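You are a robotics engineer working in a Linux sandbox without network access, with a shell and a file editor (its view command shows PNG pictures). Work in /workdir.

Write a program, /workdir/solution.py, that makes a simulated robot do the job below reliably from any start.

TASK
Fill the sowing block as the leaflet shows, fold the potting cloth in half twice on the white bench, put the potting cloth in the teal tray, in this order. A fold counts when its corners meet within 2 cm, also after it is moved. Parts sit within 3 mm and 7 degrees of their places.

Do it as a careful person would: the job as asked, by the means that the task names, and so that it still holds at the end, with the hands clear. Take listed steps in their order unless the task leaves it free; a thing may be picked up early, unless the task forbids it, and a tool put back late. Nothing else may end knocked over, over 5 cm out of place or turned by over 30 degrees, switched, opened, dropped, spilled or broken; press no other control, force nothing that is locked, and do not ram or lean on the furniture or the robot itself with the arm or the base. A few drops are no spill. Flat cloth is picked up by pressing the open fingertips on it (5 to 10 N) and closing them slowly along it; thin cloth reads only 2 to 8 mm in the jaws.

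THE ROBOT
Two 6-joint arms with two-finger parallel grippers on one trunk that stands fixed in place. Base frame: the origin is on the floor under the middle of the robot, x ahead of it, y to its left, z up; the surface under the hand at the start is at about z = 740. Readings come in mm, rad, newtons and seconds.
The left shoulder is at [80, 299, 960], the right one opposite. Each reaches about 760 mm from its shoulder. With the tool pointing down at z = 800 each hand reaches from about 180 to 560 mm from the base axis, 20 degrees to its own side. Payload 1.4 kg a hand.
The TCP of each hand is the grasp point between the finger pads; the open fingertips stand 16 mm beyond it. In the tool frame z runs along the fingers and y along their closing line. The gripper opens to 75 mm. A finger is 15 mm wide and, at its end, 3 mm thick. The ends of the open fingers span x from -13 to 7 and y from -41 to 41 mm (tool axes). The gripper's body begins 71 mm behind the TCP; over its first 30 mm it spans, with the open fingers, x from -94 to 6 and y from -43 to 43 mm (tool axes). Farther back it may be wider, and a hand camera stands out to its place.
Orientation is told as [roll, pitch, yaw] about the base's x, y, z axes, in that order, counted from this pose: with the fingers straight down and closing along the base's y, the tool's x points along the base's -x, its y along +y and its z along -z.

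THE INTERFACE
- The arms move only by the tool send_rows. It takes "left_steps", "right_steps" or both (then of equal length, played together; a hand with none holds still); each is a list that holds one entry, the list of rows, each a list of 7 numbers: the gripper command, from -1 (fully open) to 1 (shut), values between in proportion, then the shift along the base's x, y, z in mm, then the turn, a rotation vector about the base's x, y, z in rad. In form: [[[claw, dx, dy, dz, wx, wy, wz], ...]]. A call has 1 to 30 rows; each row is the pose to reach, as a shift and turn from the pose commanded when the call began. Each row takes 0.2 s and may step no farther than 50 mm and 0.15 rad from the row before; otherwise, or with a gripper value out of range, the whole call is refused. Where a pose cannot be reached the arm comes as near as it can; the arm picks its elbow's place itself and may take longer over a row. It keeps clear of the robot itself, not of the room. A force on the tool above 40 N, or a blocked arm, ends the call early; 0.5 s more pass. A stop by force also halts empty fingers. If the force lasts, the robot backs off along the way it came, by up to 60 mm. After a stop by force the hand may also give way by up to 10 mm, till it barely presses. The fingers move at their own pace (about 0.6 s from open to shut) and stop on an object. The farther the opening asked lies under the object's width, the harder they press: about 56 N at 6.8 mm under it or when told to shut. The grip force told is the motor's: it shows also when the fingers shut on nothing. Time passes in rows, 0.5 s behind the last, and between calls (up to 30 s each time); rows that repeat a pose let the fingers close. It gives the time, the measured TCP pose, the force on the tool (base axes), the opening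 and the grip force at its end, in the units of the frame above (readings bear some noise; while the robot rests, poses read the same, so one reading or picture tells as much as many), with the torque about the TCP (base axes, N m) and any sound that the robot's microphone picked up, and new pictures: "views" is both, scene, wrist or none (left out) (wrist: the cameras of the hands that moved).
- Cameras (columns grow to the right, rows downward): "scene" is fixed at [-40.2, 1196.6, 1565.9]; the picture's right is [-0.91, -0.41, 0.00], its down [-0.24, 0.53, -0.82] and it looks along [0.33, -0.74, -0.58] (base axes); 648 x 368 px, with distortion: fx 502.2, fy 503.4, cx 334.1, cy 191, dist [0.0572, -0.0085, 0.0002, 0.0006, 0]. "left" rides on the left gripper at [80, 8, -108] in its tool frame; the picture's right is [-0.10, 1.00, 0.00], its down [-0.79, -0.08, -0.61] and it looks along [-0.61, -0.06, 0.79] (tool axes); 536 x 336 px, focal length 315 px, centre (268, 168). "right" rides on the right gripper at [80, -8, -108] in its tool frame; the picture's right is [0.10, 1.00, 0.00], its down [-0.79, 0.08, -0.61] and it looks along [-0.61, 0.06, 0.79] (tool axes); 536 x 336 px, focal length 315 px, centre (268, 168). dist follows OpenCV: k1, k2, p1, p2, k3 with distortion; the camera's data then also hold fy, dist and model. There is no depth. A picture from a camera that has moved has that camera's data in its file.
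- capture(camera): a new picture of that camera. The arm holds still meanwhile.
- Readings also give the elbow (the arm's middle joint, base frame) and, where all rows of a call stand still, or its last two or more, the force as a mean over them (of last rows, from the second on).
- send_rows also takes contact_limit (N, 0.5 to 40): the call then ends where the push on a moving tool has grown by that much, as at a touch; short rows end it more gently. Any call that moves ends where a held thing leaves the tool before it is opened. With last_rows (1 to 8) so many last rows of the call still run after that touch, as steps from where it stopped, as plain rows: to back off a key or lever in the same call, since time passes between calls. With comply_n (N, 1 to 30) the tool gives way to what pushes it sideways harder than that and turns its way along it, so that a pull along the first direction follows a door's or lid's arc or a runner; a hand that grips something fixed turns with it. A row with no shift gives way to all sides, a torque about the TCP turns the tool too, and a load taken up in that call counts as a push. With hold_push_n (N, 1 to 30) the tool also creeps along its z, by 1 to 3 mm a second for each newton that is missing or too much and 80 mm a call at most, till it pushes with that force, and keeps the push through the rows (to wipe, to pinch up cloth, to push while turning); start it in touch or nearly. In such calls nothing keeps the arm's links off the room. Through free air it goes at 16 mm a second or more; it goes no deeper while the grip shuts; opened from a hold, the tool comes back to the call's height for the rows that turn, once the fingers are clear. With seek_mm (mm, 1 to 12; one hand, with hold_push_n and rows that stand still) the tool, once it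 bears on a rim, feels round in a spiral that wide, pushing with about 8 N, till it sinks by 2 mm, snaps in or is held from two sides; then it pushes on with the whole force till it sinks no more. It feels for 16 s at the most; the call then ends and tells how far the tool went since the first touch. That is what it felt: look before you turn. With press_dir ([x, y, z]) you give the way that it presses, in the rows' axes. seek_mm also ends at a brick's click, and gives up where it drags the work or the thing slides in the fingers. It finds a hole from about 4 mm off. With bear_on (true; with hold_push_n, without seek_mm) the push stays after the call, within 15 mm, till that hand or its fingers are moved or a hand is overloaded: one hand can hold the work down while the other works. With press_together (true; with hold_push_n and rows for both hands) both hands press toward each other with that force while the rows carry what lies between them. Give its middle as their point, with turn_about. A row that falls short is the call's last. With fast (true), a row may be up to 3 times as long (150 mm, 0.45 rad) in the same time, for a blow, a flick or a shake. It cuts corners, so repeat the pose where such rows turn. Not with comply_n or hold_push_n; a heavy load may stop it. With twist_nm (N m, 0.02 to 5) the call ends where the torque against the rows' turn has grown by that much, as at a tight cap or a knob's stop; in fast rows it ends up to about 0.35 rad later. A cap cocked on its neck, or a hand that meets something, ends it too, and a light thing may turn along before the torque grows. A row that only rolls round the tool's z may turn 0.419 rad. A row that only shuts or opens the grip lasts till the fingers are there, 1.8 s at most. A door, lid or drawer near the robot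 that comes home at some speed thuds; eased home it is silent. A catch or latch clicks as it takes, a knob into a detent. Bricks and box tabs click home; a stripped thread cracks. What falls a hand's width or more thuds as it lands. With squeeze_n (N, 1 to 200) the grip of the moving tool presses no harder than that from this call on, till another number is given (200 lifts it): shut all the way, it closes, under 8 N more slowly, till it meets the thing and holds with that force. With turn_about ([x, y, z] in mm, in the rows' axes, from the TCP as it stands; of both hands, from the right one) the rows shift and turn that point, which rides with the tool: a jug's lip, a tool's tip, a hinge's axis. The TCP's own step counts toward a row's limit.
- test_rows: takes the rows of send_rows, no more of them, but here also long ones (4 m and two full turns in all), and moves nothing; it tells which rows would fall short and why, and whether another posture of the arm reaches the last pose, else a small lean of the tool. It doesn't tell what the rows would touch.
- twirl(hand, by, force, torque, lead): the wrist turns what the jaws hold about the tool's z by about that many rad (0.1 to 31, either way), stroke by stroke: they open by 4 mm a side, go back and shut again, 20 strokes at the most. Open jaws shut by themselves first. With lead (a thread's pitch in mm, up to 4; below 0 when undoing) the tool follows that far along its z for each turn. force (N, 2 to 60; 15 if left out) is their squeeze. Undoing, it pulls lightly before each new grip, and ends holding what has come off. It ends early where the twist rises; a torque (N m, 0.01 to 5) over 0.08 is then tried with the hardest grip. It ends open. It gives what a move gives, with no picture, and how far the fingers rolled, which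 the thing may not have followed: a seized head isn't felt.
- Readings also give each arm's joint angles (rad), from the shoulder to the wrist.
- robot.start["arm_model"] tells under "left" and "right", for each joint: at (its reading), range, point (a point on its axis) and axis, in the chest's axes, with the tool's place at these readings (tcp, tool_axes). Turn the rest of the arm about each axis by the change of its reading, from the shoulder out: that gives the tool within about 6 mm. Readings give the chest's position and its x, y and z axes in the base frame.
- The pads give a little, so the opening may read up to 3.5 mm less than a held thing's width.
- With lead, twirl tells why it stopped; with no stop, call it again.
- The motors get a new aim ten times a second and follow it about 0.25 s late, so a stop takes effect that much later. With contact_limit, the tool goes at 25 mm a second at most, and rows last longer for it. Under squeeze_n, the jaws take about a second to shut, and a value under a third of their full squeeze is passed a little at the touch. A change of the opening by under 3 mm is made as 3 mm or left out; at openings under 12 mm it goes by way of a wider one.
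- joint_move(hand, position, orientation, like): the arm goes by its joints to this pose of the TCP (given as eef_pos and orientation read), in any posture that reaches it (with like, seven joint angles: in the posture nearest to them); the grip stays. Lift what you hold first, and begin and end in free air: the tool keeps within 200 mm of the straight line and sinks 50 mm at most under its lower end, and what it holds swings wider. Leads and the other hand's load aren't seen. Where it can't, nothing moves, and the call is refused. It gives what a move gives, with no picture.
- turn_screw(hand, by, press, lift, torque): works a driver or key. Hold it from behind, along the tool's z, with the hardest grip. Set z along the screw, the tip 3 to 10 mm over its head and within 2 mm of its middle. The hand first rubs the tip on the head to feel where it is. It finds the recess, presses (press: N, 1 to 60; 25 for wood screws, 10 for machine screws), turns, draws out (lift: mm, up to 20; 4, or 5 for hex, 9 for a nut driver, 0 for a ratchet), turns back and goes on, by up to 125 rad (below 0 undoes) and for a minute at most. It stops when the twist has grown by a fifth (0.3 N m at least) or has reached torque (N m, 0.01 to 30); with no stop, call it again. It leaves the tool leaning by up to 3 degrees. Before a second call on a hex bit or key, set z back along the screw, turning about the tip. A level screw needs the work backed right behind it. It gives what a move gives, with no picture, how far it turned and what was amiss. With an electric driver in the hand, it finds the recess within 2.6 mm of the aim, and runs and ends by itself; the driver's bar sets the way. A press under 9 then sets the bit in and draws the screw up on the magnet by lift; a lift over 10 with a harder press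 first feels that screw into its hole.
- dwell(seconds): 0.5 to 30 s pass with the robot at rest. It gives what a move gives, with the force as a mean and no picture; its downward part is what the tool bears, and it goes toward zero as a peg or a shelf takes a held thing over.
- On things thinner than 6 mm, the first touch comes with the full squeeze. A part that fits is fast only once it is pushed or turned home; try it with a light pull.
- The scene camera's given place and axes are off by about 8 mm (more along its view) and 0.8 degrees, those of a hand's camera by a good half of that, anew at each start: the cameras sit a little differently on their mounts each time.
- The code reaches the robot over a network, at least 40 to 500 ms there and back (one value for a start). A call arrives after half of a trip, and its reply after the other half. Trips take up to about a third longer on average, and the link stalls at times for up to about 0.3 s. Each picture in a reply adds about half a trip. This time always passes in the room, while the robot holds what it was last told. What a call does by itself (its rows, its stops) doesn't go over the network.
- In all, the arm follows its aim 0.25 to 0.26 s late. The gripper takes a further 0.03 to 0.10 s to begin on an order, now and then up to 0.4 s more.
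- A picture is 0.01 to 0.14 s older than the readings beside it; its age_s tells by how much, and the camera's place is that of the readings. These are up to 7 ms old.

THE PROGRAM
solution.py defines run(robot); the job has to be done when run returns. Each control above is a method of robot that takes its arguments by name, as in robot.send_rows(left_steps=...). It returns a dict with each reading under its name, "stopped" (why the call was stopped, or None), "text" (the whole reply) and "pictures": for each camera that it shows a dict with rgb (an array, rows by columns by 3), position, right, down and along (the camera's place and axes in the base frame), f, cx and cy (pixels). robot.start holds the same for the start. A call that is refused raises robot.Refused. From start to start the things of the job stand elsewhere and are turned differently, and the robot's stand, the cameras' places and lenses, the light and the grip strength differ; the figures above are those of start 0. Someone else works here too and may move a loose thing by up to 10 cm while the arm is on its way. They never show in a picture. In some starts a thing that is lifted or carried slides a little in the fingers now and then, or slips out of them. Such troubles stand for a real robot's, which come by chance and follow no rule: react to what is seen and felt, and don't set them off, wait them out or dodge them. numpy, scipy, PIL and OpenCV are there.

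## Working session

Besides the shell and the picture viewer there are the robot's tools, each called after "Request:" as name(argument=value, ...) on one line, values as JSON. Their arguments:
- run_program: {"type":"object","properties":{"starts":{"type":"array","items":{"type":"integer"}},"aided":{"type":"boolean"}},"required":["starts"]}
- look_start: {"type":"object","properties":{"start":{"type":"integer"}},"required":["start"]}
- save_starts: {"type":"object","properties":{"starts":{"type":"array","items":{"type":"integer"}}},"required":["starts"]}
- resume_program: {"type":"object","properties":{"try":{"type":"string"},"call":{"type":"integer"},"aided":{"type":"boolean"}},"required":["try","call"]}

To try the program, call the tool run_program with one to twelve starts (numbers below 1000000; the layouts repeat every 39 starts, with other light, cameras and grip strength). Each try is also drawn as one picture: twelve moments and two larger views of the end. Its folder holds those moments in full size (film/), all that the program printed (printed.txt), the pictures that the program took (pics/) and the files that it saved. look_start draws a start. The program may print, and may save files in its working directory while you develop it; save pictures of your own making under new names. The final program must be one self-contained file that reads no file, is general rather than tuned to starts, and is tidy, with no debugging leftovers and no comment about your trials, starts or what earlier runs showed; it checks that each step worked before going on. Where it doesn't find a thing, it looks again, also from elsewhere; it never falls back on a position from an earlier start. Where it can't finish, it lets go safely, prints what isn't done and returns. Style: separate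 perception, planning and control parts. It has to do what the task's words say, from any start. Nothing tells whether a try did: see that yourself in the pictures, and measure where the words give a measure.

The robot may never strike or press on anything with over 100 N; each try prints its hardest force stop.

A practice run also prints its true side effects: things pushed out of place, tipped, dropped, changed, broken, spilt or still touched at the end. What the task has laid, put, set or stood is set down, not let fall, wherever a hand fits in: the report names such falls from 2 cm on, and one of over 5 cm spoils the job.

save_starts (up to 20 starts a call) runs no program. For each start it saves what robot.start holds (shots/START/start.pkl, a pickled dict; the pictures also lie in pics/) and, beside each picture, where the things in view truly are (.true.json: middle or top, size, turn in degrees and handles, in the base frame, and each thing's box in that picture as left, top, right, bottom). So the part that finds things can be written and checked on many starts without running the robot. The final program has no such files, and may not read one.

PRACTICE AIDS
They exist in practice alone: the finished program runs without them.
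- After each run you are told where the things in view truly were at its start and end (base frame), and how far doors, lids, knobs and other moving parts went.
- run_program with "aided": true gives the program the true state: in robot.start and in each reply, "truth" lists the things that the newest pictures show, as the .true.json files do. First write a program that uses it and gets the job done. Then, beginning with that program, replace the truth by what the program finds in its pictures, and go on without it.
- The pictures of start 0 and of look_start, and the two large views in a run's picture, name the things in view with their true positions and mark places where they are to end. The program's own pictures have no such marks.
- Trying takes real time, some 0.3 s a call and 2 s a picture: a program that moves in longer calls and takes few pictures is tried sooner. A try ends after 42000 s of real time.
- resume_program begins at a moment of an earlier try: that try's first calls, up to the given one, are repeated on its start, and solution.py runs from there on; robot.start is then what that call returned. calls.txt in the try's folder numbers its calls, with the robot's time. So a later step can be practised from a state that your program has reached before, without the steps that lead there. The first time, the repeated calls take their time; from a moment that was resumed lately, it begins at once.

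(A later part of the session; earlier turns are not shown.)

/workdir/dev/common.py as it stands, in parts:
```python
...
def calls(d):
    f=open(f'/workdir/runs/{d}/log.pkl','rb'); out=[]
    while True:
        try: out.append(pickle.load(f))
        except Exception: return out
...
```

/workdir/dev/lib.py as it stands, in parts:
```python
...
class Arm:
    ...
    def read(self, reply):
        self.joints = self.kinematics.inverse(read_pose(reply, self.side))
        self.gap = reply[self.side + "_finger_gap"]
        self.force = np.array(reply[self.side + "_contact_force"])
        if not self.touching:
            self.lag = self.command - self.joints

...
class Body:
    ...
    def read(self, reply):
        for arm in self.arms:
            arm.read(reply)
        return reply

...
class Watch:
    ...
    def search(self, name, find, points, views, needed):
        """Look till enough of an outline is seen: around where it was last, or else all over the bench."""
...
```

```bash
cd /workdir; cat src/60_control.py; cat src/00_head.py | head -60; cat dev/st.sh; cat dev/t53.py; cat dev/t55.py
```

```text
# ======================================================================================================
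# Control
# ======================================================================================================

class Arm:
    """One arm's readings and commands. The command leads the wanted joints by the lag that friction causes.

    The load is a list of hulls in the tool frame.
    """

    FRICTION = np.array([1.5, 4.0, 2.0, 0.7, 1.0, 1.2]) / 1000
    STIFFNESS = np.array([80.0, 80.0, 80.0, 12.0, 12.0, 12.0]) * 1000

    def __init__(self, start, side):
        self.side, self.rig = side, Rig(start, side)
        self.kinematics = self.rig.kinematics
        self.touching = True
        self.read(start)
        self.take_stock()
        self.opening, self.load = self.gap, []

    def read(self, reply):
        self.joints = self.kinematics.inverse(read_pose(reply, self.side))
        self.gap = reply[self.side + "_finger_gap"]
        self.force = np.array(reply[self.side + "_contact_force"])
        if not self.touching:
            self.lag = self.command - self.joints

    def take_stock(self):
        """Go on from where the arm stands, as the robot does after a call that ended early."""
        self.command, self.lag, self.drift = self.joints, np.zeros(6), np.zeros(6)

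    @property
    def pose(self):
        return self.rig.tool(self.joints)

    @property
    def balls(self):
        return arm_balls(self.kinematics, self.joints)

    @property
    def wanted(self):
        return self.command - self.lag

    @property
    def goal(self):
        return self.rig.tool(self.wanted)

    def bearing(self, joints, force):
        """How far the soft joints must be led past their values for the fingertips to press down with a force."""
        def height(values):
            return apply(self.kinematics.forward(values), Hand.TIP * UP)[..., 2]

        return force * (height(joints)[..., None] - height(joints[..., None, :] + 1e-4 * np.eye(6))) / 1e-4 / self.STIFFNESS

    def rows(self, commands, gaps):
        origin = self.kinematics.forward(self.command)
        return [[float(np.clip(1 - 2 * gap / Hand.OPEN, -1, 1)), *map(float, twist_between(origin, pose))]
                for pose, gap in zip(self.kinematics.forward(commands), gaps)]


class Body:
    """Moves the arms and takes their pictures."""

    def __init__(self, robot):
        self.robot = robot
        self.left, self.right = self.arms = Arm(robot.start, "left"), Arm(robot.start, "right")

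    def other(self, arm):
        return self.right if arm is self.left else self.left

    def read(self, reply):
        for arm in self.arms:
            arm.read(reply)
        return reply

    @staticmethod
    def in_rows(ways):
        """The ways at one length, with joint values put in where a step is too long for a row."""
        count = max(len(way) for way in ways.values())
        full = np.array([np.r_[[arm.wanted], way, np.repeat(way[-1:], count - len(way), 0)] for arm, way in ways.items()])
        poses = np.array([arm.kinematics.forward(way) for arm, way in zip(ways, full)])
        steps = twist_between(poses[:, :-1].reshape(-1, 4, 4), poses[:, 1:].reshape(-1, 4, 4)).reshape(len(ways), count, 2, 3)
        parts = (np.linalg.norm(steps, axis=3) / [44, 0.135]).max((0, 2)).astype(int) + 1
        full = np.concatenate([np.linspace(full[:, k], full[:, k + 1], part + 1)[1:] for k, part in enumerate(parts)])
        return {arm: full[:, k] for k, arm in enumerate(ways)}, len(full)

    def play(self, ways, gaps=None, rest=0, touching=False, **options):
        """Lead arms through wanted joint values while their fingers go evenly to new gaps.

        Tells whether all rows ran. In free air the lag is measured anew at the end.
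        """
        ways, count = self.in_rows(ways)
        tracks = {}
        for arm, way in ways.items():
            way = np.r_[way, np.repeat(way[-1:], rest, 0)]
            ahead = way[np.minimum(np.arange(len(way)) + 1, len(way) - 1)] - np.r_[[arm.wanted], way[:-1]]
            lags = []
            for step in ahead:
                drift = np.where(np.abs(step) > 0.0004, np.sign(step), arm.drift)
                arm.lag, arm.drift = arm.lag + arm.FRICTION * (drift - arm.drift), drift
                lags.append(arm.lag)
            gap = (gaps or {}).get(arm, arm.opening)
            tracks[arm] = way + lags, np.interp(np.arange(1, len(way) + 1), [0, count], [arm.opening, gap])
        for first in range(0, count + rest, 30):
            part = {arm: (commands[first:first + 30], widths[first:first + 30]) for arm, (commands, widths) in tracks.items()}
            steps = {arm.side + "_steps": [arm.rows(*part[arm])] for arm in part}
            reply = self.robot.send_rows(views="none", **steps, **options)
            for arm, (commands, widths) in part.items():
                arm.command, arm.opening, arm.touching = commands[-1], widths[-1], touching
            self.read(reply)
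            if reply["stopped"] or "out of reach" in reply["text"]:
                for arm in part:
                    arm.take_stock()
                return False
        return True

    def allows(self, arm, poses):
        """Whether the robot finds these tool poses within its reach and clear of itself."""
        rows = arm.rows(arm.rig.joints_for(poses), [arm.opening] * len(poses))
        return "short" not in self.robot.test_rows(**{arm.side + "_steps": [rows]})["text"]

    def follow_all(self, courses, step=30.0, gaps=None, **options):
        """Move tools in straight lines through equally many poses each, in step with each other."""
        stops = np.array([[arm.goal, *poses] for arm, poses in courses.items()])
        lines = np.concatenate([poses_between(stops[:, k], stops[:, k + 1], step) for k in range(stops.shape[1] - 1)])
        return self.play({arm: arm.rig.joints_for(lines[:, k]) for k, arm in enumerate(courses)}, gaps, **options)

    def follow(self, arm, poses, step=30.0, **options):
        return self.follow_all({arm: poses}, step, **options)

    def travel(self, arm, joints, gap=None):
        """Go from one raised posture to another."""
        if np.abs(joints - arm.wanted).max() < 0.02 and gap in (None, arm.opening):
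            return True
        way = high_way(arm.kinematics, arm.wanted, joints, arm.load, self.other(arm).balls)
        return self.play({arm: way}, None if gap is None else {arm: gap}, rest=1)

    def settle(self, arm, pose, point, across=0.6, upright=2.0, tries=6):
        """Correct the arm till a point that rides with the tool is where the pose puts it; tells whether it is.

        Small level misses are left to the wrist, whose friction throws the tool off least.
        """
        for _ in range(tries):
            miss = apply(arm.pose, point) - apply(pose, point)
            say('   settle',miss,twist_between(pose,arm.pose)[3:]/DEG)  # DEV
            if np.hypot(*miss[:2]) < across and abs(miss[2]) < upright:
                return True
            steps = np.eye(6)[3:5] * 0.001
            slopes = (apply(arm.rig.tool(arm.joints + steps), point) - apply(arm.pose, point)).T
            turns = np.linalg.solve(slopes[:2], -0.85 * miss[:2])
            if abs(miss[2] + slopes[2] @ turns) < upright and np.abs(turns).max() < 25:
                self.play({arm: (arm.wanted + turns @ steps)[None]}, rest=1)
            else:
                self.follow(arm, [nudged(arm.pose, 0.8 * twist_between(arm.pose, pose))], 3.0, rest=1)
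        return False

    def grip(self, arm, gap, force=200):
        """Open or shut the fingers, and tell the gap that they reach."""
        self.play({arm: arm.wanted[None]}, {arm: gap}, rest=1, touching=True, squeeze_n=force)
        return arm.gap

    def look(self, arm):
        """A picture taken at rest."""
        for _ in range(3):
            before = arm.pose
            self.read(self.robot.dwell(seconds=0.5))
            if np.abs(twist_between(before, arm.pose) * [1, 1, 1, 150, 150, 150]).max() < 1.0:
                break
        other = [centre + radius * grid_of(*[[-1, 1]] * 3) for centre, radius in zip(*self.other(arm).balls)]
        return View(self.robot.capture(camera=arm.side)["pictures"][arm.side], arm.rig, arm.joints, arm.gap, arm.load, other)
"""Fill the sowing block, fold the potting cloth twice and put it in the teal tray.

Lengths are in mm and angles in rad. Poses are 4x4 matrices, in the base frame unless said otherwise.
The file runs from geometry and the models of the things through perception, planning and control to the job.
"""
import itertools
from dataclasses import dataclass
from functools import partial

import cv2
import numpy as np
from scipy.optimize import least_squares
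from scipy.spatial.transform import Rotation

DEG = np.pi / 180
UP = np.array([0.0, 0.0, 1.0])


class Failure(Exception):
    """A step that did not work."""


# ======================================================================================================
# Geometry
# ======================================================================================================

def rot(vector):
    return Rotation.from_rotvec(vector).as_matrix()


def rotvec(matrix):
    return Rotation.from_matrix(matrix).as_rotvec()


def unit(vectors):
    return vectors / np.maximum(np.linalg.norm(vectors, axis=-1, keepdims=True), 1e-9)


def wrap(angle):
    return (angle + np.pi) % (2 * np.pi) - np.pi


def heading(vector):
    return np.arctan2(vector[..., 1], vector[..., 0])


def grid_of(*axes):
    """All combinations of the values on the axes, one to a row."""
    return np.stack(np.meshgrid(*axes, indexing="ij"), -1).reshape(-1, len(axes)).astype(float)


def about(axis, angles):
    """Turns about a coordinate axis, for one angle or an array of them."""
    i, j = (axis + 1) % 3, (axis + 2) % 3
    turns = np.zeros(np.shape(angles) + (3, 3))
    turns[..., axis, axis] = 1
    turns[..., i, i] = turns[..., j, j] = np.cos(angles)
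    turns[..., j, i] = np.sin(angles)
    turns[..., i, j] = -np.sin(angles)
    return turns
#!/bin/bash
cd /workdir; python3 dev/sp.py $1 ${2:-fold,tray}; for d in runs/$1_start*; do echo -n "${d##*_start}:" $(grep -E "RESULT S|FAILED|STOP|pinch |\] (haul|flip) |Failure" $d/log.txt | sed -E 's/^\[[0-9]* [0-9]*s\] *//; s/; the commanded.*//; s/RESULT ([SP]) (slid|fold|tray) ([0-9]*) at ([-0-9 ]*)\|.*/\1\3/; s/(haul|flip) (inf|[0-9][0-9]\.|[5-9]\.).*//; s/(haul|flip) ([0-9.inf]*) .*/\1\2/; s/pinch /p/; s/STOP stopped in row [0-9]* \((.).*held thing.*/lost\1/; s/ +/ /g; s/,//g' | cut -c1-70 | tr '\n' ' ' | cut -c1-420) "; "; done; echo
"""t53.py runs tag:cam... : wide crops of wrist pictures at SHOT tags; cam L/R = last picture of that camera before the shot"""
from common import *; import re,sys
ims=[]; tags=sys.argv[2:]; runs=sys.argv[1].split(','); runs=[r if '_' in r else runs[0].split('_')[0]+'_start'+r for r in runs]
for run in runs:
    log=open(f'/workdir/runs/{run}/log.txt').read(); L=calls(run)
    for t in tags:
        tag,cam=t.split(':'); k=-1
        if tag[-1].isdigit(): tag,k=tag[:-1],int(tag[-1])-1
        m=[m for m in re.finditer(r'SHOT (\S+) (\d+) (.*) top',log) if m.group(1)==tag][k]; n=int(m.group(2)); side='left' if cam in'lL' else 'right'
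        p=L[n+(1 if cam=='l' else 2)][2]['pictures'][side] if cam in'lr' else [x[2]['pictures'][side] for x in L[:n] if side in x[2].get('pictures',{})][-1]
        im=p['rgb'][::-1,::-1][126:].astype(float); im=(im*170/np.percentile(im,80)).clip(0,255).astype(np.uint8)
        ims.append(label(im.copy(),run.split('start')[1]+' '+t))
save('a.png',grid(ims,len(tags) if len(tags)>1 else 3))
"""t55.py RUN starts tags : zoomed scene crops at SHOT tags (tagN = Nth)"""
from common import *; import re,sys
ims=[]
for st in sys.argv[2].split(','):
    run=f'{sys.argv[1]}_start{st}'; log=open(f'/workdir/runs/{run}/log.txt').read(); L=calls(run)
    for tag in sys.argv[3:]:
        k=-1; t=tag
        if tag[-1].isdigit(): t,k=tag[:-1],int(tag[-1])-1
        ms=[m for m in re.finditer(r'SHOT (\S+) (\d+) (.*) top',log) if m.group(1)==t]
        if not ms or k>=len(ms): ims.append(np.zeros((5,5,3),np.uint8)); continue
        n=int(ms[k].group(2)); r=L[n][2]; p=r['pictures']['scene']; T=[x for x in r['truth'] if x['name']=='potting cloth']
        c=np.array(T[0]['centre'] if T else [400,-100,760])-p['position']; u=p['cx']+p['f']*(c@p['right'])/(c@p['along']); v=p['cy']+p['f']*(c@p['down'])/(c@p['along'])
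        im=cv2.getRectSubPix(p['rgb'],(110,90),(float(u),float(v))); ims.append(label(up(im,3),st+' '+tag))
save('a.png',grid(ims,len(sys.argv)-3))
```

```bash
cd /workdir; dev/st.sh 060 2>&1 | cut -c1-250
```

```text
2    g2.9/4.7 | fold 15/13 2,-1,11 4,-5,8 -7,1,-1 | G8.3 | tray 41/41 -31,16,9 3,-7,7 -2,0,-2
11   g3.9/10.7 | fold 13/8 -3,5,9 3,-1,10 -3,-1,-2 | G2.6 | tray 17/9 -2,8,13 3,0,10 -4,0,-2
12   g3.9/3.4 | fold 14/8 -3,4,10 -1,-2,10 -2,-4,-2 | G3.6 | tray 19/12 -7,10,12 -2,0,11 -3,-2,-2
13   g3.8/3.5 | fold 15/9 2,-2,10 4,-7,10 -4,-2,-2 | G4.1 | tray 15/10 -1,3,10 2,-7,11 -4,-2,-2
16   g3.8/3.5 | fold 15/8 -2,-6,11 0,-8,11 -3,-2,-2 | G2.7 | tray 17/9 -3,-2,14 2,-8,12 -4,-1,-2
23   g4.3/4.3 | fold 15/9 4,-2,10 7,-6,10 -2,-3,-2 | G2.5 | tray 16/11 1,2,13 6,-6,10 -4,-2,-2
55   g2.8/3.5 | fold 11/7 -3,-2,9 2,-1,5 -3,-4,-2 | G4.0 | tray 14/8 -5,3,10 2,1,4 -4,-3,-2
94   g2.6/2.6 | G3.2 | tray 44/43 22,1,11 26,7,10 -13,-10,0
133  g3.0/3.5 | fold 22/16 -9,6,14 -6,-1,15 0,-7,-1 | G8.5 | tray 48/47 -36,26,10 -9,3,15 -2,-6,-1
172  g4.2/3.4 | fold 28/25 -5,4,13 7,-4,10 9,-16,0 | G3.8 | tray 40/38 -14,14,12 9,-2,10 8,-17,0
211  g2.9/3.6 | fold 14/9 -7,4,11 1,-1,6 -5,-2,-2 | G3.4 | tray 16/9 -5,6,11 2,1,5 -6,-3,-2
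250  g3.7/3.2 | fold 17/8 -4,3,14 -2,0,14 -2,-5,-1 | G7.6 | tray 39/38 -30,20,11 -4,0,15 -2,-5,-1
11: p[2.1 2.1] S7 S7 flip1.0 S8 flip1.0 p[5.2 8.6] p[5.2 10.9] p[5.2 10.9] haul0.2 ; 12: p[2.3 2.3] S8 S7 flip0.4 p[5.7 3.5] haul0.1 ; 13: p[2.3 2.3] S8 S9 flip0.4 p[7.7 3.7] p[4.1 3.7] haul0.2 ; 133: p[2.2 2.2] S7 S7 flip0.4 p[8.2 3.5] p[9.8 3.5] p[
```

```bash
cd /workdir/dev; python3 t53.py 060_start2,133,250,16,55,13 gripped:r in:r; python3 -c "
from PIL import Image; print(Image.open('/workdir/view/a.png').size)"
```

```text
(1072, 1260)
```

View /workdir/view/a.png

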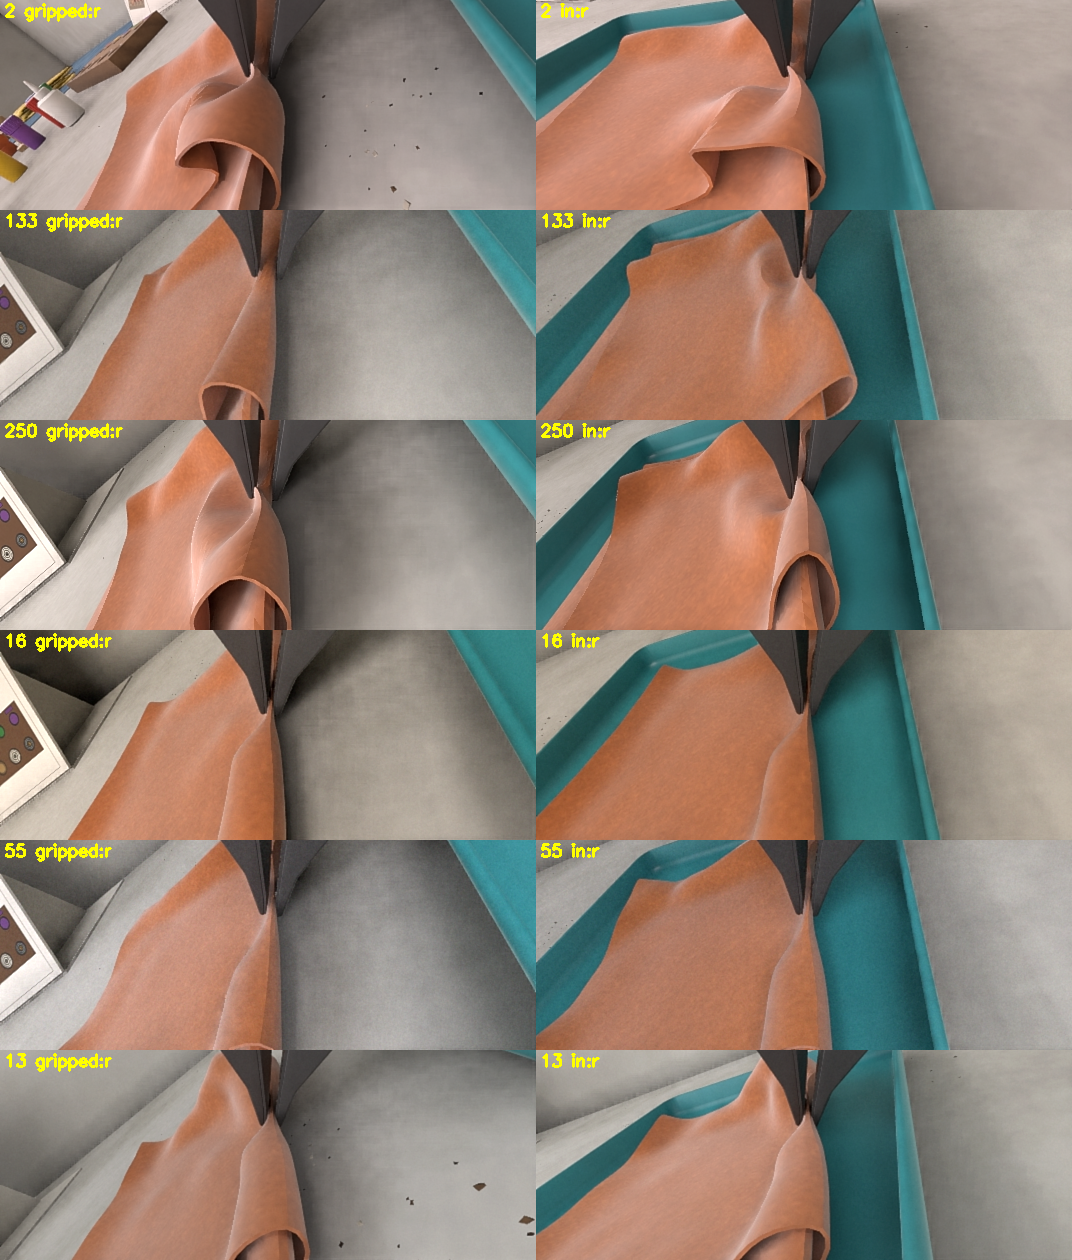

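```bash
cd /workdir; for s in 2 133 250 16 55 13 12 11; do echo == $s; grep -E "SHOT (slid|gripped)|haul|STOP|settle" runs/060_start$s/log.txt | tail -6 | cut -c1-170; done; cat dev/t64.py; cat dev/devhead.py
```

```text
== 2
[176 286s]    settle [ 0.33  0.06 -0.5 ] [ 0.31  0.13 -0.19]
[193 316s] SHOT slid 193 329,-88,13 333,-87,1 331,-81,2 334,-75,10 top 26 g 29.4 0.0
[202 330s] haul 0.1 [440, -115, 115, 5, 1, 19, 27, 40, 12]
[207 338s]    settle [ 1.55 -3.02  2.23] [-0.03 -0.24 -0.02]
[208 339s]    settle [-0.47  0.28 -0.79] [-0.01  0.01  0.02]
[215 345s] SHOT gripped 213 338,-128,15 333,-88,1 331,-82,2 335,-77,10 top 29 g 29.4 8.3
== 133
[191 381s]    settle [-0.65 -0.06 -1.75] [ 0.39 -0.07  0.03]
[209 420s] SHOT slid 209 463,-123,17 476,-118,1 469,-116,2 468,-122,17 top 28 g 30.0 0.0
[218 436s] haul 0.2 [533, -210, 79, 1, 1, 13, 15, 40, 23]
[223 447s]    settle [-0.61 -1.43 -0.79] [-0.22  0.12  0.09]
[224 448s]    settle [-0.87  0.91  0.15] [0.33 0.03 0.34]
[231 456s] SHOT gripped 229 461,-123,16 476,-117,1 469,-114,2 468,-121,17 top 28 g 30.0 8.5
== 250
[184 309s]    settle [-1.07 -0.02 -1.93] [0.99 0.01 0.17]
[185 311s]    settle [ 0.2  -0.23 -1.36] [ 0.69 -0.27  0.28]
[203 344s] SHOT slid 203 464,-123,17 474,-121,1 468,-118,2 470,-121,17 top 29 g 30.4 0.0
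[212 357s] haul 0.1 [535, -210, 79, 1, 1, 12, 15, 40, 23]
[217 366s]    settle [-0.19 -0.62  1.07] [-0.03 -0.29 -0.08]
[224 372s] SHOT gripped 222 445,-150,15 472,-120,1 467,-117,2 468,-123,17 top 31 g 30.4 7.6
== 16
[181 297s] haul 14.0 [345, -127, -14, 15, 7, -41, 20, 4, 4]
[186 308s]    settle [ 0.16  0.84 -0.78] [-0.    0.2  -0.11]
[203 341s] SHOT slid 203 462,-125,14 458,-125,1 456,-122,3 464,-123,13 top 31 g 29.7 0.0
[213 355s] haul 0.4 [528, -212, 82, 0, 1, 14, 15, 40, 22]
[218 364s]    settle [ 0.63  0.4  -0.41] [0.01 0.05 0.37]
[225 370s] SHOT gripped 223 460,-126,15 457,-125,1 456,-122,3 464,-123,14 top 34 g 29.7 2.7
== 55
[174 282s] haul 9.5 [346, -129, -7, 15, 11, -43, 23, 15, 8]
[179 294s]    settle [ 0.39  0.67 -1.19] [ 0.15 -0.13  0.  ]
[196 327s] SHOT slid 196 463,-125,11 466,-126,1 462,-122,3 462,-120,8 top 24 g 29.8 0.0
[205 341s] haul 0.5 [530, -212, 81, 1, 1, 13, 15, 39, 23]
[210 351s]    settle [ 0.05 -0.44  0.74] [ 0.04 -0.34 -0.25]
[217 358s] SHOT gripped 215 462,-125,11 466,-126,1 461,-122,3 462,-120,8 top 25 g 29.8 4.0
== 13
[199 398s] haul 10.6 [414, -62, -5, 25, 1, -43, 65, 41, 44]
[204 409s]    settle [0.76 0.51 0.12] [-0.03  0.08  0.01]
[220 442s] SHOT slid 220 536,-3,13 536,-8,1 535,-4,3 543,-2,13 top 41 g 29.6 0.0
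[230 459s] haul 0.2 [600, -99, 74, 7, 9, 23, 32, 40, 25]
[235 471s]    settle [-1.29 -0.19 -1.15] [-0.02  0.14 -0.13]
[242 478s] SHOT gripped 240 535,-2,13 536,-7,1 535,-3,3 542,-2,13 top 40 g 29.6 4.1
== 12
[184 297s]    settle [ 0.32 -0.19 -1.77] [ 0.67  0.19 -0.32]
[201 328s] SHOT slid 201 522,-77,13 530,-76,1 526,-74,3 528,-76,13 top 24 g 30.2 0.0
[211 342s] haul 0.1 [616, -145, 93, 1, -1, 28, 38, 40, 25]
[216 353s]    settle [-1.    1.7   0.82] [0.25 0.25 0.28]
[217 354s]    settle [-0.19  1.41 -1.56] [-0.09  0.17 -0.13]
[224 360s] SHOT gripped 222 521,-81,13 530,-77,1 526,-75,3 528,-77,14 top 27 g 30.2 3.6
== 11
[204 402s] haul 10.0 [416, -93, 0, 25, 0, -31, 49, 36, 4]
[209 413s]    settle [-0.31 -0.75 -0.32] [-0.04 -0.06  0.12]
[226 445s] SHOT slid 226 431,-122,13 438,-120,1 436,-118,3 437,-115,13 top 20 g 29.9 0.0
[235 459s] haul 0.2 [534, -176, 103, 0, -4, 19, 36, 42, 19]
[240 469s]    settle [-0.28 -0.65 -0.05] [ 0.15  0.1  -0.01]
[247 475s] SHOT gripped 245 431,-122,13 437,-120,1 436,-117,3 436,-114,13 top 21 g 29.9 2.6
from common import *; import re,sys
ims=[]
for st in sys.argv[2].split(','):
    run=f'{sys.argv[1]}_start{st}'; log=open(f'/workdir/runs/{run}/log.txt').read(); L=calls(run)
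    for t in sys.argv[3:]:
        tag,cam=t.split(':'); n=int([m for m in re.finditer(r'SHOT (\S+) (\d+) (.*) top',log) if m.group(1)==tag][-1].group(2))
        p=L[n+(1 if cam=='l' else 2)][2]['pictures']['left' if cam=='l' else 'right']; ims.append(label(cv2.resize(p['rgb'][::-1,::-1],None,fx=.7,fy=.7,interpolation=cv2.INTER_AREA),st+' '+t))
save('a.png',grid(ims,len(sys.argv)-3))
import pickle, time, traceback
_TXT=open('log.txt','w'); _CLOCK=[0,0]; LIMIT=[1300]
def say(*a): print(f'[{_CLOCK[0]} {_CLOCK[1]:.0f}s]',*a,file=_TXT,flush=True)
np.set_printoptions(precision=2,suppress=True,linewidth=200)
class Recorder:
    def __init__(s,robot):
        s.robot=robot; s.start=robot.start; s.Refused=robot.Refused; s.f=open('log.pkl','wb'); pickle.dump(('start',{},robot.start),s.f); s.T={}; s.note(robot.start)
    def note(s,r):
        for t in r.get('truth',[]): s.T.setdefault(t['name'],{}).update(t)
    def __getattr__(s,n):
        def call(**k):
            r=getattr(s.robot,n)(**k); pickle.dump((n,k,r),s.f); s.f.flush(); _CLOCK[0]+=1; _CLOCK[1]=r.get('time_s',_CLOCK[1]); s.note(r); s.last=r
            if _CLOCK[1]>LIMIT[0]: LIMIT[0]=1e9; raise TimeoutError('dev limit')
            if r.get('stopped') or (n=='send_rows' and 'out of reach' in r['text']): say('STOP',r['stopped'] or [l[:5]+l[l.find('(row'):] for l in r['text'].split(chr(10)) if 'out of reach' in l])
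            return r
        return call
def mark(view,tag,outline=None,pose=None,usable=None,pts=()):
    im=(view.edges**2-8).clip(0,255)
    if usable is not None: im[usable<.5]=im[usable<.5]*[1,.75,1]+[20,0,20]
    im=im.clip(0,255).astype(np.uint8)
    if outline is not None: pts=apply(pose,outline(apply(np.linalg.inv(pose),view.camera[:3,3]))[0])
    for u in (view.project(np.array(pts))+.5 if len(pts) else ()):
        if 0<=u[0]<im.shape[1] and 0<=u[1]<im.shape[0]: im[int(u[1]),int(u[0])]=(0,255,255)
    cv2.imwrite(f'm{_CLOCK[0]:04d}_{tag}.jpg',np.ascontiguousarray(im[::-1,::-1,::-1]),[1,92])
SHOT=lambda tag:None
```

```bash
cd /workdir; grep -E "SHOT|RESULT|pinch|STOP|drape|slide|flip|end " runs/060_start94/log.txt | head -14 | cut -c1-190; echo; grep -E "SHOT|RESULT|pinch|STOP|drape|slide|flip|end " runs/060_start172/log.txt | cut -c1-190 | head -32; sed -n 60,149p src/10_things.py
```

```text
[0 0s] RESULT {}
[39 61s] SHOT start 39 187,54,2 221,-268,1 562,-238,1 528,84,1 top 3 g 74.9 0.0
[39 61s] RESULT O start 0 at 375 -91 6 | -171,165 -173,-159 170,-167 171,157
[39 61s] drape 0.2 [308, -75, 1, 13, 12, 14, 12, 0, 0, 12, 1, 20, 20]
[52 95s]   pinch [2.6, 2.2]
[71 134s] SHOT fold 71 428,108,1 464,-214,1 467,-232,1 448,90,1 top 16 g 25.3 0.0
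[71 134s] RESULT S fold 27 at 375 -75 4 | 66,179 79,-145 80,-163 84,159
[71 134s] flip inf False
[71 134s] slide 1 0.1 [ 467. -161.   85.] [ 471. -161.   84.  -39.  -76.    0.    2.    2.]
[94 174s] SHOT slid 94 312,-55,1 632,-106,1 650,-108,1 335,-40,1 top 16 g 25.3 0.0
[94 174s] RESULT S slid 27 at 474 -155 78 | 65,179 80,-145 81,-163 85,159
[94 174s] flip 0.3 [335, -39, -12, -114, 0, 0, 29, 0, -5, 28, 8, -21, 31, 0, 0, 15, -2, -8, 18, 0, -30, 14]
[110 199s] SHOT press 108 312,-55,1 632,-106,1 650,-108,1 335,-40,1 top 16 g 51.2 43.8
[111 203s]   pinch [2.9, 2.6]

[0 0s] RESULT {}
[41 80s] SHOT start 41 187,54,2 221,-268,1 562,-238,1 528,84,1 top 3 g 74.9 0.0
[41 80s] RESULT O start 0 at 373 -91 6 | -169,165 -171,-159 171,-167 174,156
[41 80s] drape 0.2 [308, -76, 1, 13, 12, 14, 12, 0, 0, 13, 1, 20, 20]
[57 123s]   pinch [2.3, 2.3]
[76 166s] SHOT fold 76 460,93,1 466,-231,1 468,-235,3 455,89,3 top 17 g 25.5 0.0
[76 166s] RESULT S fold 7 at 381 -77 3 | 87,166 78,-158 80,-162 81,163
[76 166s] flip inf False
[76 166s] slide 1 0.1 [ 481. -172.   89.] [ 485. -172.   88.  -39.  -64.    0.    2.    2.]
[99 214s] SHOT slid 99 331,-63,1 651,-112,1 656,-110,3 335,-69,3 top 17 g 25.5 0.0
[99 214s] RESULT S slid 7 at 485 -170 83 | 87,166 78,-157 81,-162 81,161
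[99 214s] flip 0.3 [329, -66, -7, -109, 0, 0, 31, 1, -15, 29, 8, -22, 34, 0, 0, 16, -1, -7, 17, 1, -30, 16]
[114 244s] SHOT press 112 331,-64,1 650,-113,1 654,-112,3 336,-70,3 top 17 g 51.3 44.5
[115 250s]   pinch [6.8, 8.7]
[117 255s]   pinch [6.1, 11.4]
[119 260s]   pinch [6.1, 3.4]
[125 265s] SHOT pinched 123 370,-73,18 642,-113,1 634,-96,1 369,-80,24 top 45 g 4.2 3.4
[131 275s]   far end [ 6. -1. -5. -1.  3.  4. 16. 17. 17. 17.  7.  8.  9.  9.  9.]
[131 275s] end 0.3 [436.3 -69.9  -0.2] [  7. -22.  32.   1. -30.  16.]
[135 278s] SHOT in 133 313,-63,104 442,-75,1 434,-58,1 314,-70,110 top 127 g 3.8 3.4
[140 284s]   far end [  3.  -1.  -1.   3.  -3. -11.   0.  nan  nan  nan  -2.  -2.  -1.   1.   2.]
[140 284s] end 0.3 [436.5 -63.6  -2. ] [  7. -22.  32.   1. -30.  16.]
[144 287s] SHOT in 142 368,-68,62 442,-75,1 434,-58,1 371,-74,67 top 87 g 3.8 3.4
[149 292s] SHOT laid 147 399,-62,14 442,-75,1 434,-59,1 402,-68,19 top 36 g 3.8 3.4
[156 302s] SHOT under 154 425,-53,12 440,-75,0 432,-58,1 440,-62,1 top 28 g 29.6 29.6
[170 328s] SHOT fold 170 428,-54,14 441,-75,1 433,-58,1 440,-63,11 top 27 g 29.6 0.0
[170 328s] RESULT P fold 28 at 357 -139 -5 | 63,90 78,71 68,87 76,83
[180 345s] slide 1 0.1 [ 539. -209.   80.] [ 538. -207.   80.   -2.  -23.  -63.   10.   11.]
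[204 395s] SHOT slid 204 456,-131,14 478,-120,1 462,-127,1 467,-120,11 top 25 g 29.6 0.0
[204 395s] RESULT P slid 28 at 535 -211 78 | 62,93 77,74 67,88 75,85
[226 431s] SHOT gripped 224 454,-136,15 479,-121,1 463,-127,1 468,-120,11 top 26 g 29.6 3.8
[232 442s] SHOT in 230 419,-389,17 454,-375,5 436,-379,5 440,-372,15 top 34 g 29.6 3.8
        rows += [[x, 0, -122, 9] for x in (0, 18, 36, 54, 72)]
        return np.array(rows + [[90, 0, -122, 24], [-44, 0, -115, 36], [-44, 0, -185, 70]])

    @classmethod
    def on_tips(cls, tips, axes):
        """Tool poses with the fingers' ends over the given points and their lowest corner at that height."""
        corners = apply(pose_of(np.zeros(3), axes), grid_of([-5.2, 5.9], [-4, 4], [0]))
        return pose_of(tips - axes[..., 2] * cls.TIP - corners[..., 2].min(-1)[..., None] * UP, axes)


class Block:
    """The sowing block. Its frame lies in the middle of its top, with y toward the colour marks."""

    HALF = np.array([128.0, 58.0])
    HEIGHT = 28.0
    TOP = BENCH + HEIGHT
    CHAMFER = 1.2
    HOLE_DEPTH = 18.0
    HOLES = np.array([[x, y, 0.0] for y in (30, -30) for x in (-102, -51, 0, 51, 102)])
    BORES = np.array([24, 24, 24, 24, 24, 38, 32, 28, 31, 26]) / 2
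    CORNERS = np.c_[HALF * [[-1, -1], [1, -1], [1, 1], [-1, 1]], np.zeros(4)]

    @classmethod
    def outline(cls, eye):
        """The edges seen from a point: points and directions."""
        pieces = []
        for a, b in zip(cls.CORNERS, np.roll(cls.CORNERS, -1, 0)):
            pieces.append(line_points(a, b, 4))
            if (eye - a) @ np.cross(b - a, UP) > 0:
                pieces.append(line_points(a - cls.HEIGHT * UP, b - cls.HEIGHT * UP, 4))
        for hole in cls.HOLES[:5]:
            mark = hole + [[-12, 16.5, 0.2], [12, 16.5, 0.2], [12, 25, 0.2], [-12, 25, 0.2]]
            pieces += [line_points(a, b, 3) for a, b in zip(mark, np.roll(mark, -1, 0))]
        turns = about(2, np.arange(32) * np.pi / 16)
        for hole, bore in zip(cls.HOLES, cls.BORES):
            inner = hole + turns[..., 0] * bore - cls.CHAMFER * UP
            covered = ((eye - inner) * turns[..., 0]).sum(1) > (eye - inner)[:, 2]
            pieces.append((np.where(covered[:, None], hole + turns[..., 0] * (bore + cls.CHAMFER), inner), turns[..., 1]))
        return joined(pieces)

    @classmethod
    def hull(cls):
        return np.r_[cls.CORNERS, cls.CORNERS - cls.HEIGHT * UP]

    @classmethod
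    def distance(cls, points):
        """Distance from points in the block's frame to its body."""
        return box_distance(points + cls.HEIGHT / 2 * UP, np.r_[cls.HALF, cls.HEIGHT / 2])


class Outline:
    """A level rectangle by half its size, with five stations on each side from +x round to -y.

    Bulges move the stations outward, and height is how far the border may stand up.
    """

    def __init__(self, half, bulges=0.0, sides=(0, 1, 2, 3), height=0.0):
        self.half, self.height = np.array(half, float), height
        self.normals = np.repeat(about(2, np.array(sides) * np.pi / 2)[..., 0], 5, 0)
        along = np.cross(UP, self.normals) * np.tile([-0.9, -0.45, 0, 0.45, 0.9], len(sides))[:, None]
        self.points = (self.normals + along) * np.r_[half, 0] + self.normals * np.reshape(bulges, (-1, 1))


class Cloth:
    """The potting cloth with its wavy hem: open, folded once and folded twice. The last fold lies at -x of its frame."""

    TOP = BENCH + 1
    OPEN = Outline([171, 162], [[1, 0, 7, 2, 1], [-5, -12, -8, -7, 0], [1, -10, -6, -6, 2], [-1, -1, 8, 5, 5]])
    STRIP = Outline([84, 162], height=20)
    PACKET = Outline([81, 85], height=30)
    END = Outline([30, 84], sides=(0, 1, 3))


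class Tray:
    """The teal tray. Its frame lies on the bench under its middle."""

    INNER = np.array([107.0, 117.0])
    OUTER = Outline(INNER + 4)
    FLOOR, RIM = BENCH + 4, BENCH + 25


def frame_at(position, yaw):
    """A level pose on the open cloth's top."""
    position = np.asarray(position, float)
    return pose_of(np.concatenate([position[..., :2], np.full(position.shape[:-1] + (1,), Cloth.TOP)], -1), about(2, yaw))


def place_of(frame):
    """The x, y and yaw of a level frame."""
    return np.r_[frame[:2, 3], heading(frame[:3, 0])]
```

```bash
cd /workdir/dev; python3 - <<'E'
from common import *
L=calls('060_start94')
for i in range(44,62):
    n,k,r=L[i]
    T=[x for x in r.get('truth',[]) if x['name']=='potting cloth']
    print(i,n,len(k.get('left_steps',[[]])[0]),r.get('left_finger_gap'),r.get('right_finger_gap'),np.round(r['left_eef_pos']) if 'left_eef_pos' in r else '',r.get('stopped'), np.round(T[0]['own_corners']).astype(int).tolist() if T else '')
E
ls ../runs/060_start94/film
```

```text
44 dwell 0 49.6 48.3 [354.  42. 803.] None [[187, 54, 742], [221, -268, 741], [562, -238, 741], [528, 84, 741]]
45 capture 0 None None  None [[187, 54, 742], [221, -268, 741], [562, -238, 741], [528, 84, 741]]
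46 dwell 0 49.6 48.3 [354.  42. 803.] None [[187, 54, 742], [221, -268, 741], [562, -238, 741], [528, 84, 741]]
47 capture 0 None None  None [[187, 54, 742], [221, -268, 741], [562, -238, 741], [528, 84, 741]]
48 send_rows 5 49.6 48.3 [355.  39. 770.] None [[187, 54, 742], [221, -268, 741], [562, -238, 741], [528, 84, 741]]
49 send_rows 0 49.6 48.3 [355.  39. 770.] None [[187, 54, 742], [221, -268, 741], [562, -238, 741], [528, 84, 741]]
50 send_rows 3 46.7 48.3 [354.  39. 760.] None [[188, 55, 742], [221, -268, 741], [562, -237, 741], [526, 85, 741]]
51 send_rows 7 46.7 48.3 [354.  41. 759.] None [[188, 55, 742], [221, -268, 741], [562, -237, 741], [526, 85, 741]]
52 send_rows 15 2.6 2.2 [353.  40. 759.] None [[234, 74, 742], [236, -250, 741], [539, -238, 741], [498, 84, 741]]
53 send_rows 5 2.2 2.2 [356.  37. 761.] None [[234, 74, 742], [235, -250, 741], [539, -238, 741], [499, 83, 741]]
54 send_rows 4 2.2 2.2 [356.  37. 772.] None [[234, 74, 742], [236, -250, 741], [539, -238, 741], [496, 83, 741]]
55 send_rows 30 2.2 2.2 [492.  59. 948.] None [[493, 104, 801], [508, -218, 777], [513, -235, 777], [526, 86, 795]]
56 send_rows 3 2.2 2.2 [512.  61. 947.] None [[514, 107, 802], [521, -215, 776], [526, -232, 776], [548, 87, 795]]
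57 send_rows 25 2.2 2.2 [300.  54. 767.] None [[427, 107, 741], [464, -214, 741], [467, -232, 741], [447, 90, 741]]
58 send_rows 2 25.3 25.3 [299.  56. 766.] None [[428, 108, 741], [464, -214, 741], [467, -232, 741], [448, 90, 741]]
59 send_rows 11 25.3 25.3 [289.  67. 880.] None [[428, 108, 741], [464, -214, 741], [467, -232, 741], [448, 90, 741]]
60 send_rows 18 25.3 25.3 [271. 520. 982.] None [[428, 108, 741], [464, -214, 741], [467, -232, 741], [448, 90, 741]]
61 send_rows 0 25.3 0.0 [271. 520. 982.] None [[428, 108, 741], [464, -214, 741], [467, -232, 741], [448, 90, 741]]
00_0s.png
01_26s.png
02_56s.png
03_76s.png
04_111s.png
05_142s.png
06_174s.png
07_207s.png
08_234s.png
09_290s.png
10_344s.png
11_374s.png
```

```bash
cd /workdir; for r in 04 05 06; do for d in runs/${r}*_start*; do v=$(grep -m1 -E "RESULT S fold" $d/log.txt 2>/dev/null | sed -E 's/.*RESULT S fold ([0-9]+).*/\1/'); [ -n "$v" ] && echo -n "${d#runs/}=$v " | sed 's/_start/\//'; done; echo; done | fold -w 4000
```

```text
041/13=11 041/133=12 041/16=12 041/172=12 041/55=12 041/94=13 042/11=9 042/13=11 042/133=13 042/16=13 042/172=12 042/211=14 042/250=11 042/55=11 042/94=15 043/11=8 043/12=9 043/13=11 043/133=13 043/16=13 043/172=13 043/211=12 043/250=12 043/4=10 043/55=13 043/6=13 043/94=12 045/133=34 045/16=10 045/172=11 045/211=11 045/250=10 045/55=39 045/94=11 046/11=10 046/12=10 046/13=10 046/133=13 046/16=13 046/172=12 046/250=14 046/4=10 046/55=13 046/6=13 046/94=13 047/11=10 047/12=9 047/13=11 047/133=17 047/16=12 047/172=25 047/211=13 047/250=12 047/55=12 047/94=13 048/11=7 048/13=9 048/133=12 048/16=7 048/172=23 048/211=11 048/250=8 048/55=7 048/94=8 049/133=9 049/16=7 049/172=26 049/211=12 049/250=8 049/55=7 049/94=8 
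050/133=8 050/16=9 050/172=10 050/211=8 050/250=12 050/55=12 050/94=9 051/133=8 051/16=10 051/172=8 051/211=10 051/250=9 051/55=7 051/94=7 052/11=9 052/12=9 052/13=7 052/133=8 052/16=9 052/172=10 052/211=8 052/250=7 052/55=10 052/94=12 053/11=8 053/12=7 053/13=9 053/133=8 053/16=7 053/172=7 053/211=10 053/250=9 053/55=9 053/94=8 054/11=9 054/12=11 054/13=9 054/133=8 054/16=6 054/172=9 054/211=7 054/250=9 054/55=11 054/94=7 055/11=7 055/12=7 055/13=8 055/133=9 055/16=8 055/172=7 055/211=8 055/250=10 055/55=9 055/94=7 056/11=7 056/12=7 056/13=8 056/133=8 056/16=10 056/172=10 056/211=11 056/250=10 056/55=7 056/94=7 057/11=8 057/12=9 057/13=7 057/133=9 057/16=9 057/172=8 057/211=9 057/250=9 057/55=7 057/94=9 058/11=8 058/12=9 058/13=7 058/133=7 058/14=7 058/16=7 058/36=9 058/55=7 058/7=126 058/94=10 059/12=8 059/13=7 059/16=7 059/172=7 059/2=7 059/211=7 059/23=8 059/250=7 059/55=6 059/6=9 
060/11=7 060/12=8 060/13=8 060/133=7 060/16=7 060/172=7 060/2=8 060/211=8 060/23=8 060/250=8 060/55=8 060/94=27 
```

```bash
cd /workdir/dev; cat > t70.py <<'E'
"""t70.py RUN : corner shifts during the first pinch, in the cloth's axes"""
from common import *; import glob,sys,re
for d in sorted(glob.glob(f'/workdir/runs/{sys.argv[1]}_start*')):
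    run=d.split('/')[-1]; log=open(d+'/log.txt').read(); m=re.search(r'\[(\d+) \d+s\]   pinch (.*)',log)
    if not m: continue
    n=int(m.group(1)); L=calls(run)
    C=lambda i:np.array([x for x in L[i][2]['truth'] if x['name']=='potting cloth'][0]['own_corners'])
    k=n-1
    while L[k][2].get('left_finger_gap',0)<40: k-=1
    a,b=C(k),C(n+2); ex=a[3]-a[0]+a[2]-a[1]; ex/=np.linalg.norm(ex); ey=np.cross([0,0,1],ex)
    f=re.search(r'RESULT S fold (\d+)',log)
    print(run[4:],m.group(2),n-k,' '.join('%d,%d'%(round(v@ex),round(v@ey)) for v in b-a),'->',f and f.group(1),'gap',L[k][2]['left_finger_gap'],L[k][2]['right_finger_gap'],'F',np.round(L[k][2]['left_contact_force'][2]),np.round(L[k][2]['right_contact_force'][2]))
E
python3 t70.py 060; python3 t70.py 059; python3 t70.py 058
```

```text
start11 [2.1, 2.1] 1 17,3 15,2 -27,0 -29,0 -> 7 gap 46.8 47.8 F 13.0 11.0
start12 [2.3, 2.3] 1 17,1 16,2 -24,1 -28,0 -> 8 gap 47.1 48.0 F 12.0 12.0
start13 [2.3, 2.3] 1 18,3 16,2 -26,0 -29,2 -> 8 gap 46.9 48.0 F 12.0 12.0
start133 [2.2, 2.2] 1 16,-1 19,-2 -21,2 -29,2 -> 7 gap 48.0 48.0 F 13.0 12.0
start16 [2.2, 2.2] 3 19,2 13,2 -25,-1 -26,-1 -> 7 gap 48.1 47.8 F 14.0 12.0
start172 [2.3, 2.3] 1 14,0 16,-1 -24,0 -27,-1 -> 7 gap 47.5 48.6 F 13.0 12.0
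start2 [2.1, 2.1] 1 17,1 18,1 -25,1 -29,0 -> 8 gap 46.8 47.8 F 12.0 12.0
start211 [2.0, 2.1] 3 13,2 13,3 -28,-1 -27,-1 -> 8 gap 47.9 47.9 F 14.0 14.0
start23 [2.5, 2.5] 3 16,1 14,1 -25,2 -30,2 -> 8 gap 47.9 47.9 F 14.0 12.0
start250 [2.3, 2.3] 1 18,0 17,1 -23,0 -28,0 -> 8 gap 48.1 48.1 F 15.0 11.0
start55 [2.0, 2.0] 3 18,4 11,4 -28,-2 -26,-1 -> 8 gap 46.5 48.0 F 13.0 11.0
start94 [2.6, 2.2] 1 48,15 17,17 -23,1 -30,1 -> 27 gap 46.7 48.3 F 14.0 12.0
start12 [2.3, 2.3] 1 18,0 18,1 -23,1 -27,0 -> 8 gap 47.1 48.0 F 12.0 12.0
start13 [2.1, 2.1] 3 14,1 15,1 -24,2 -29,2 -> 7 gap 47.5 48.0 F 13.0 13.0
start16 [2.2, 2.2] 1 18,-1 19,-1 -23,0 -28,0 -> 7 gap 48.1 48.1 F 12.0 11.0
start172 [2.3, 2.7] 1 17,0 16,0 -25,-2 -26,-2 -> 7 gap 46.4 48.3 F 14.0 13.0
start2 [2.1, 2.1] 1 16,2 16,1 -25,2 -29,1 -> 7 gap 46.8 48.1 F 13.0 13.0
start211 [2.2, 2.2] 1 16,1 17,1 -23,1 -30,1 -> 7 gap 47.9 48.0 F 13.0 14.0
start23 [2.5, 2.2] 1 16,2 16,1 -25,0 -29,1 -> 8 gap 47.9 48.2 F 14.0 13.0
start250 [2.3, 2.3] 1 19,1 19,0 -23,1 -28,0 -> 7 gap 48.1 47.8 F 14.0 12.0
start55 [2.0, 2.2] 1 18,1 15,3 -25,-1 -23,-2 -> 6 gap 46.8 48.0 F 13.0 13.0
start6 [2.2, 2.0] 1 19,1 21,0 -23,1 -27,1 -> 9 gap 46.9 47.9 F 14.0 11.0
start11 [2.3, 2.1] 1 16,1 15,1 -26,0 -30,-1 -> 8 gap 46.8 47.8 F 12.0 12.0
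start12 [2.3, 2.2] 1 17,1 18,1 -23,2 -29,1 -> 9 gap 46.9 47.8 F 13.0 13.0
start13 [2.3, 2.3] 1 19,3 16,1 -25,-1 -26,1 -> 7 gap 46.9 48.0 F 12.0 12.0
start133 [2.2, 2.2] 1 17,1 16,1 -24,0 -29,1 -> 7 gap 48.0 48.0 F 14.0 12.0
start14 [2.0, 2.0] 1 19,2 16,2 -26,1 -27,1 -> 7 gap 46.9 48.3 F 12.0 14.0
start16 [2.2, 2.2] 3 17,3 11,3 -28,-3 -25,-3 -> 7 gap 48.1 48.1 F 13.0 10.0
start36 [2.1, 2.1] 1 19,1 16,1 -24,0 -27,-1 -> 9 gap 47.1 48.0 F 14.0 13.0
start55 [2.0, 2.2] 3 15,2 12,3 -29,-1 -25,-2 -> 7 gap 46.8 48.0 F 13.0 12.0
start7 [2.2, 2.2] 1 18,1 19,2 -22,-1 -29,1 -> 126 gap 47.8 48.3 F 12.0 13.0
start94 [2.2, 2.2] 1 16,0 19,-1 -23,1 -27,0 -> 10 gap 46.4 48.3 F 14.0 11.0
```

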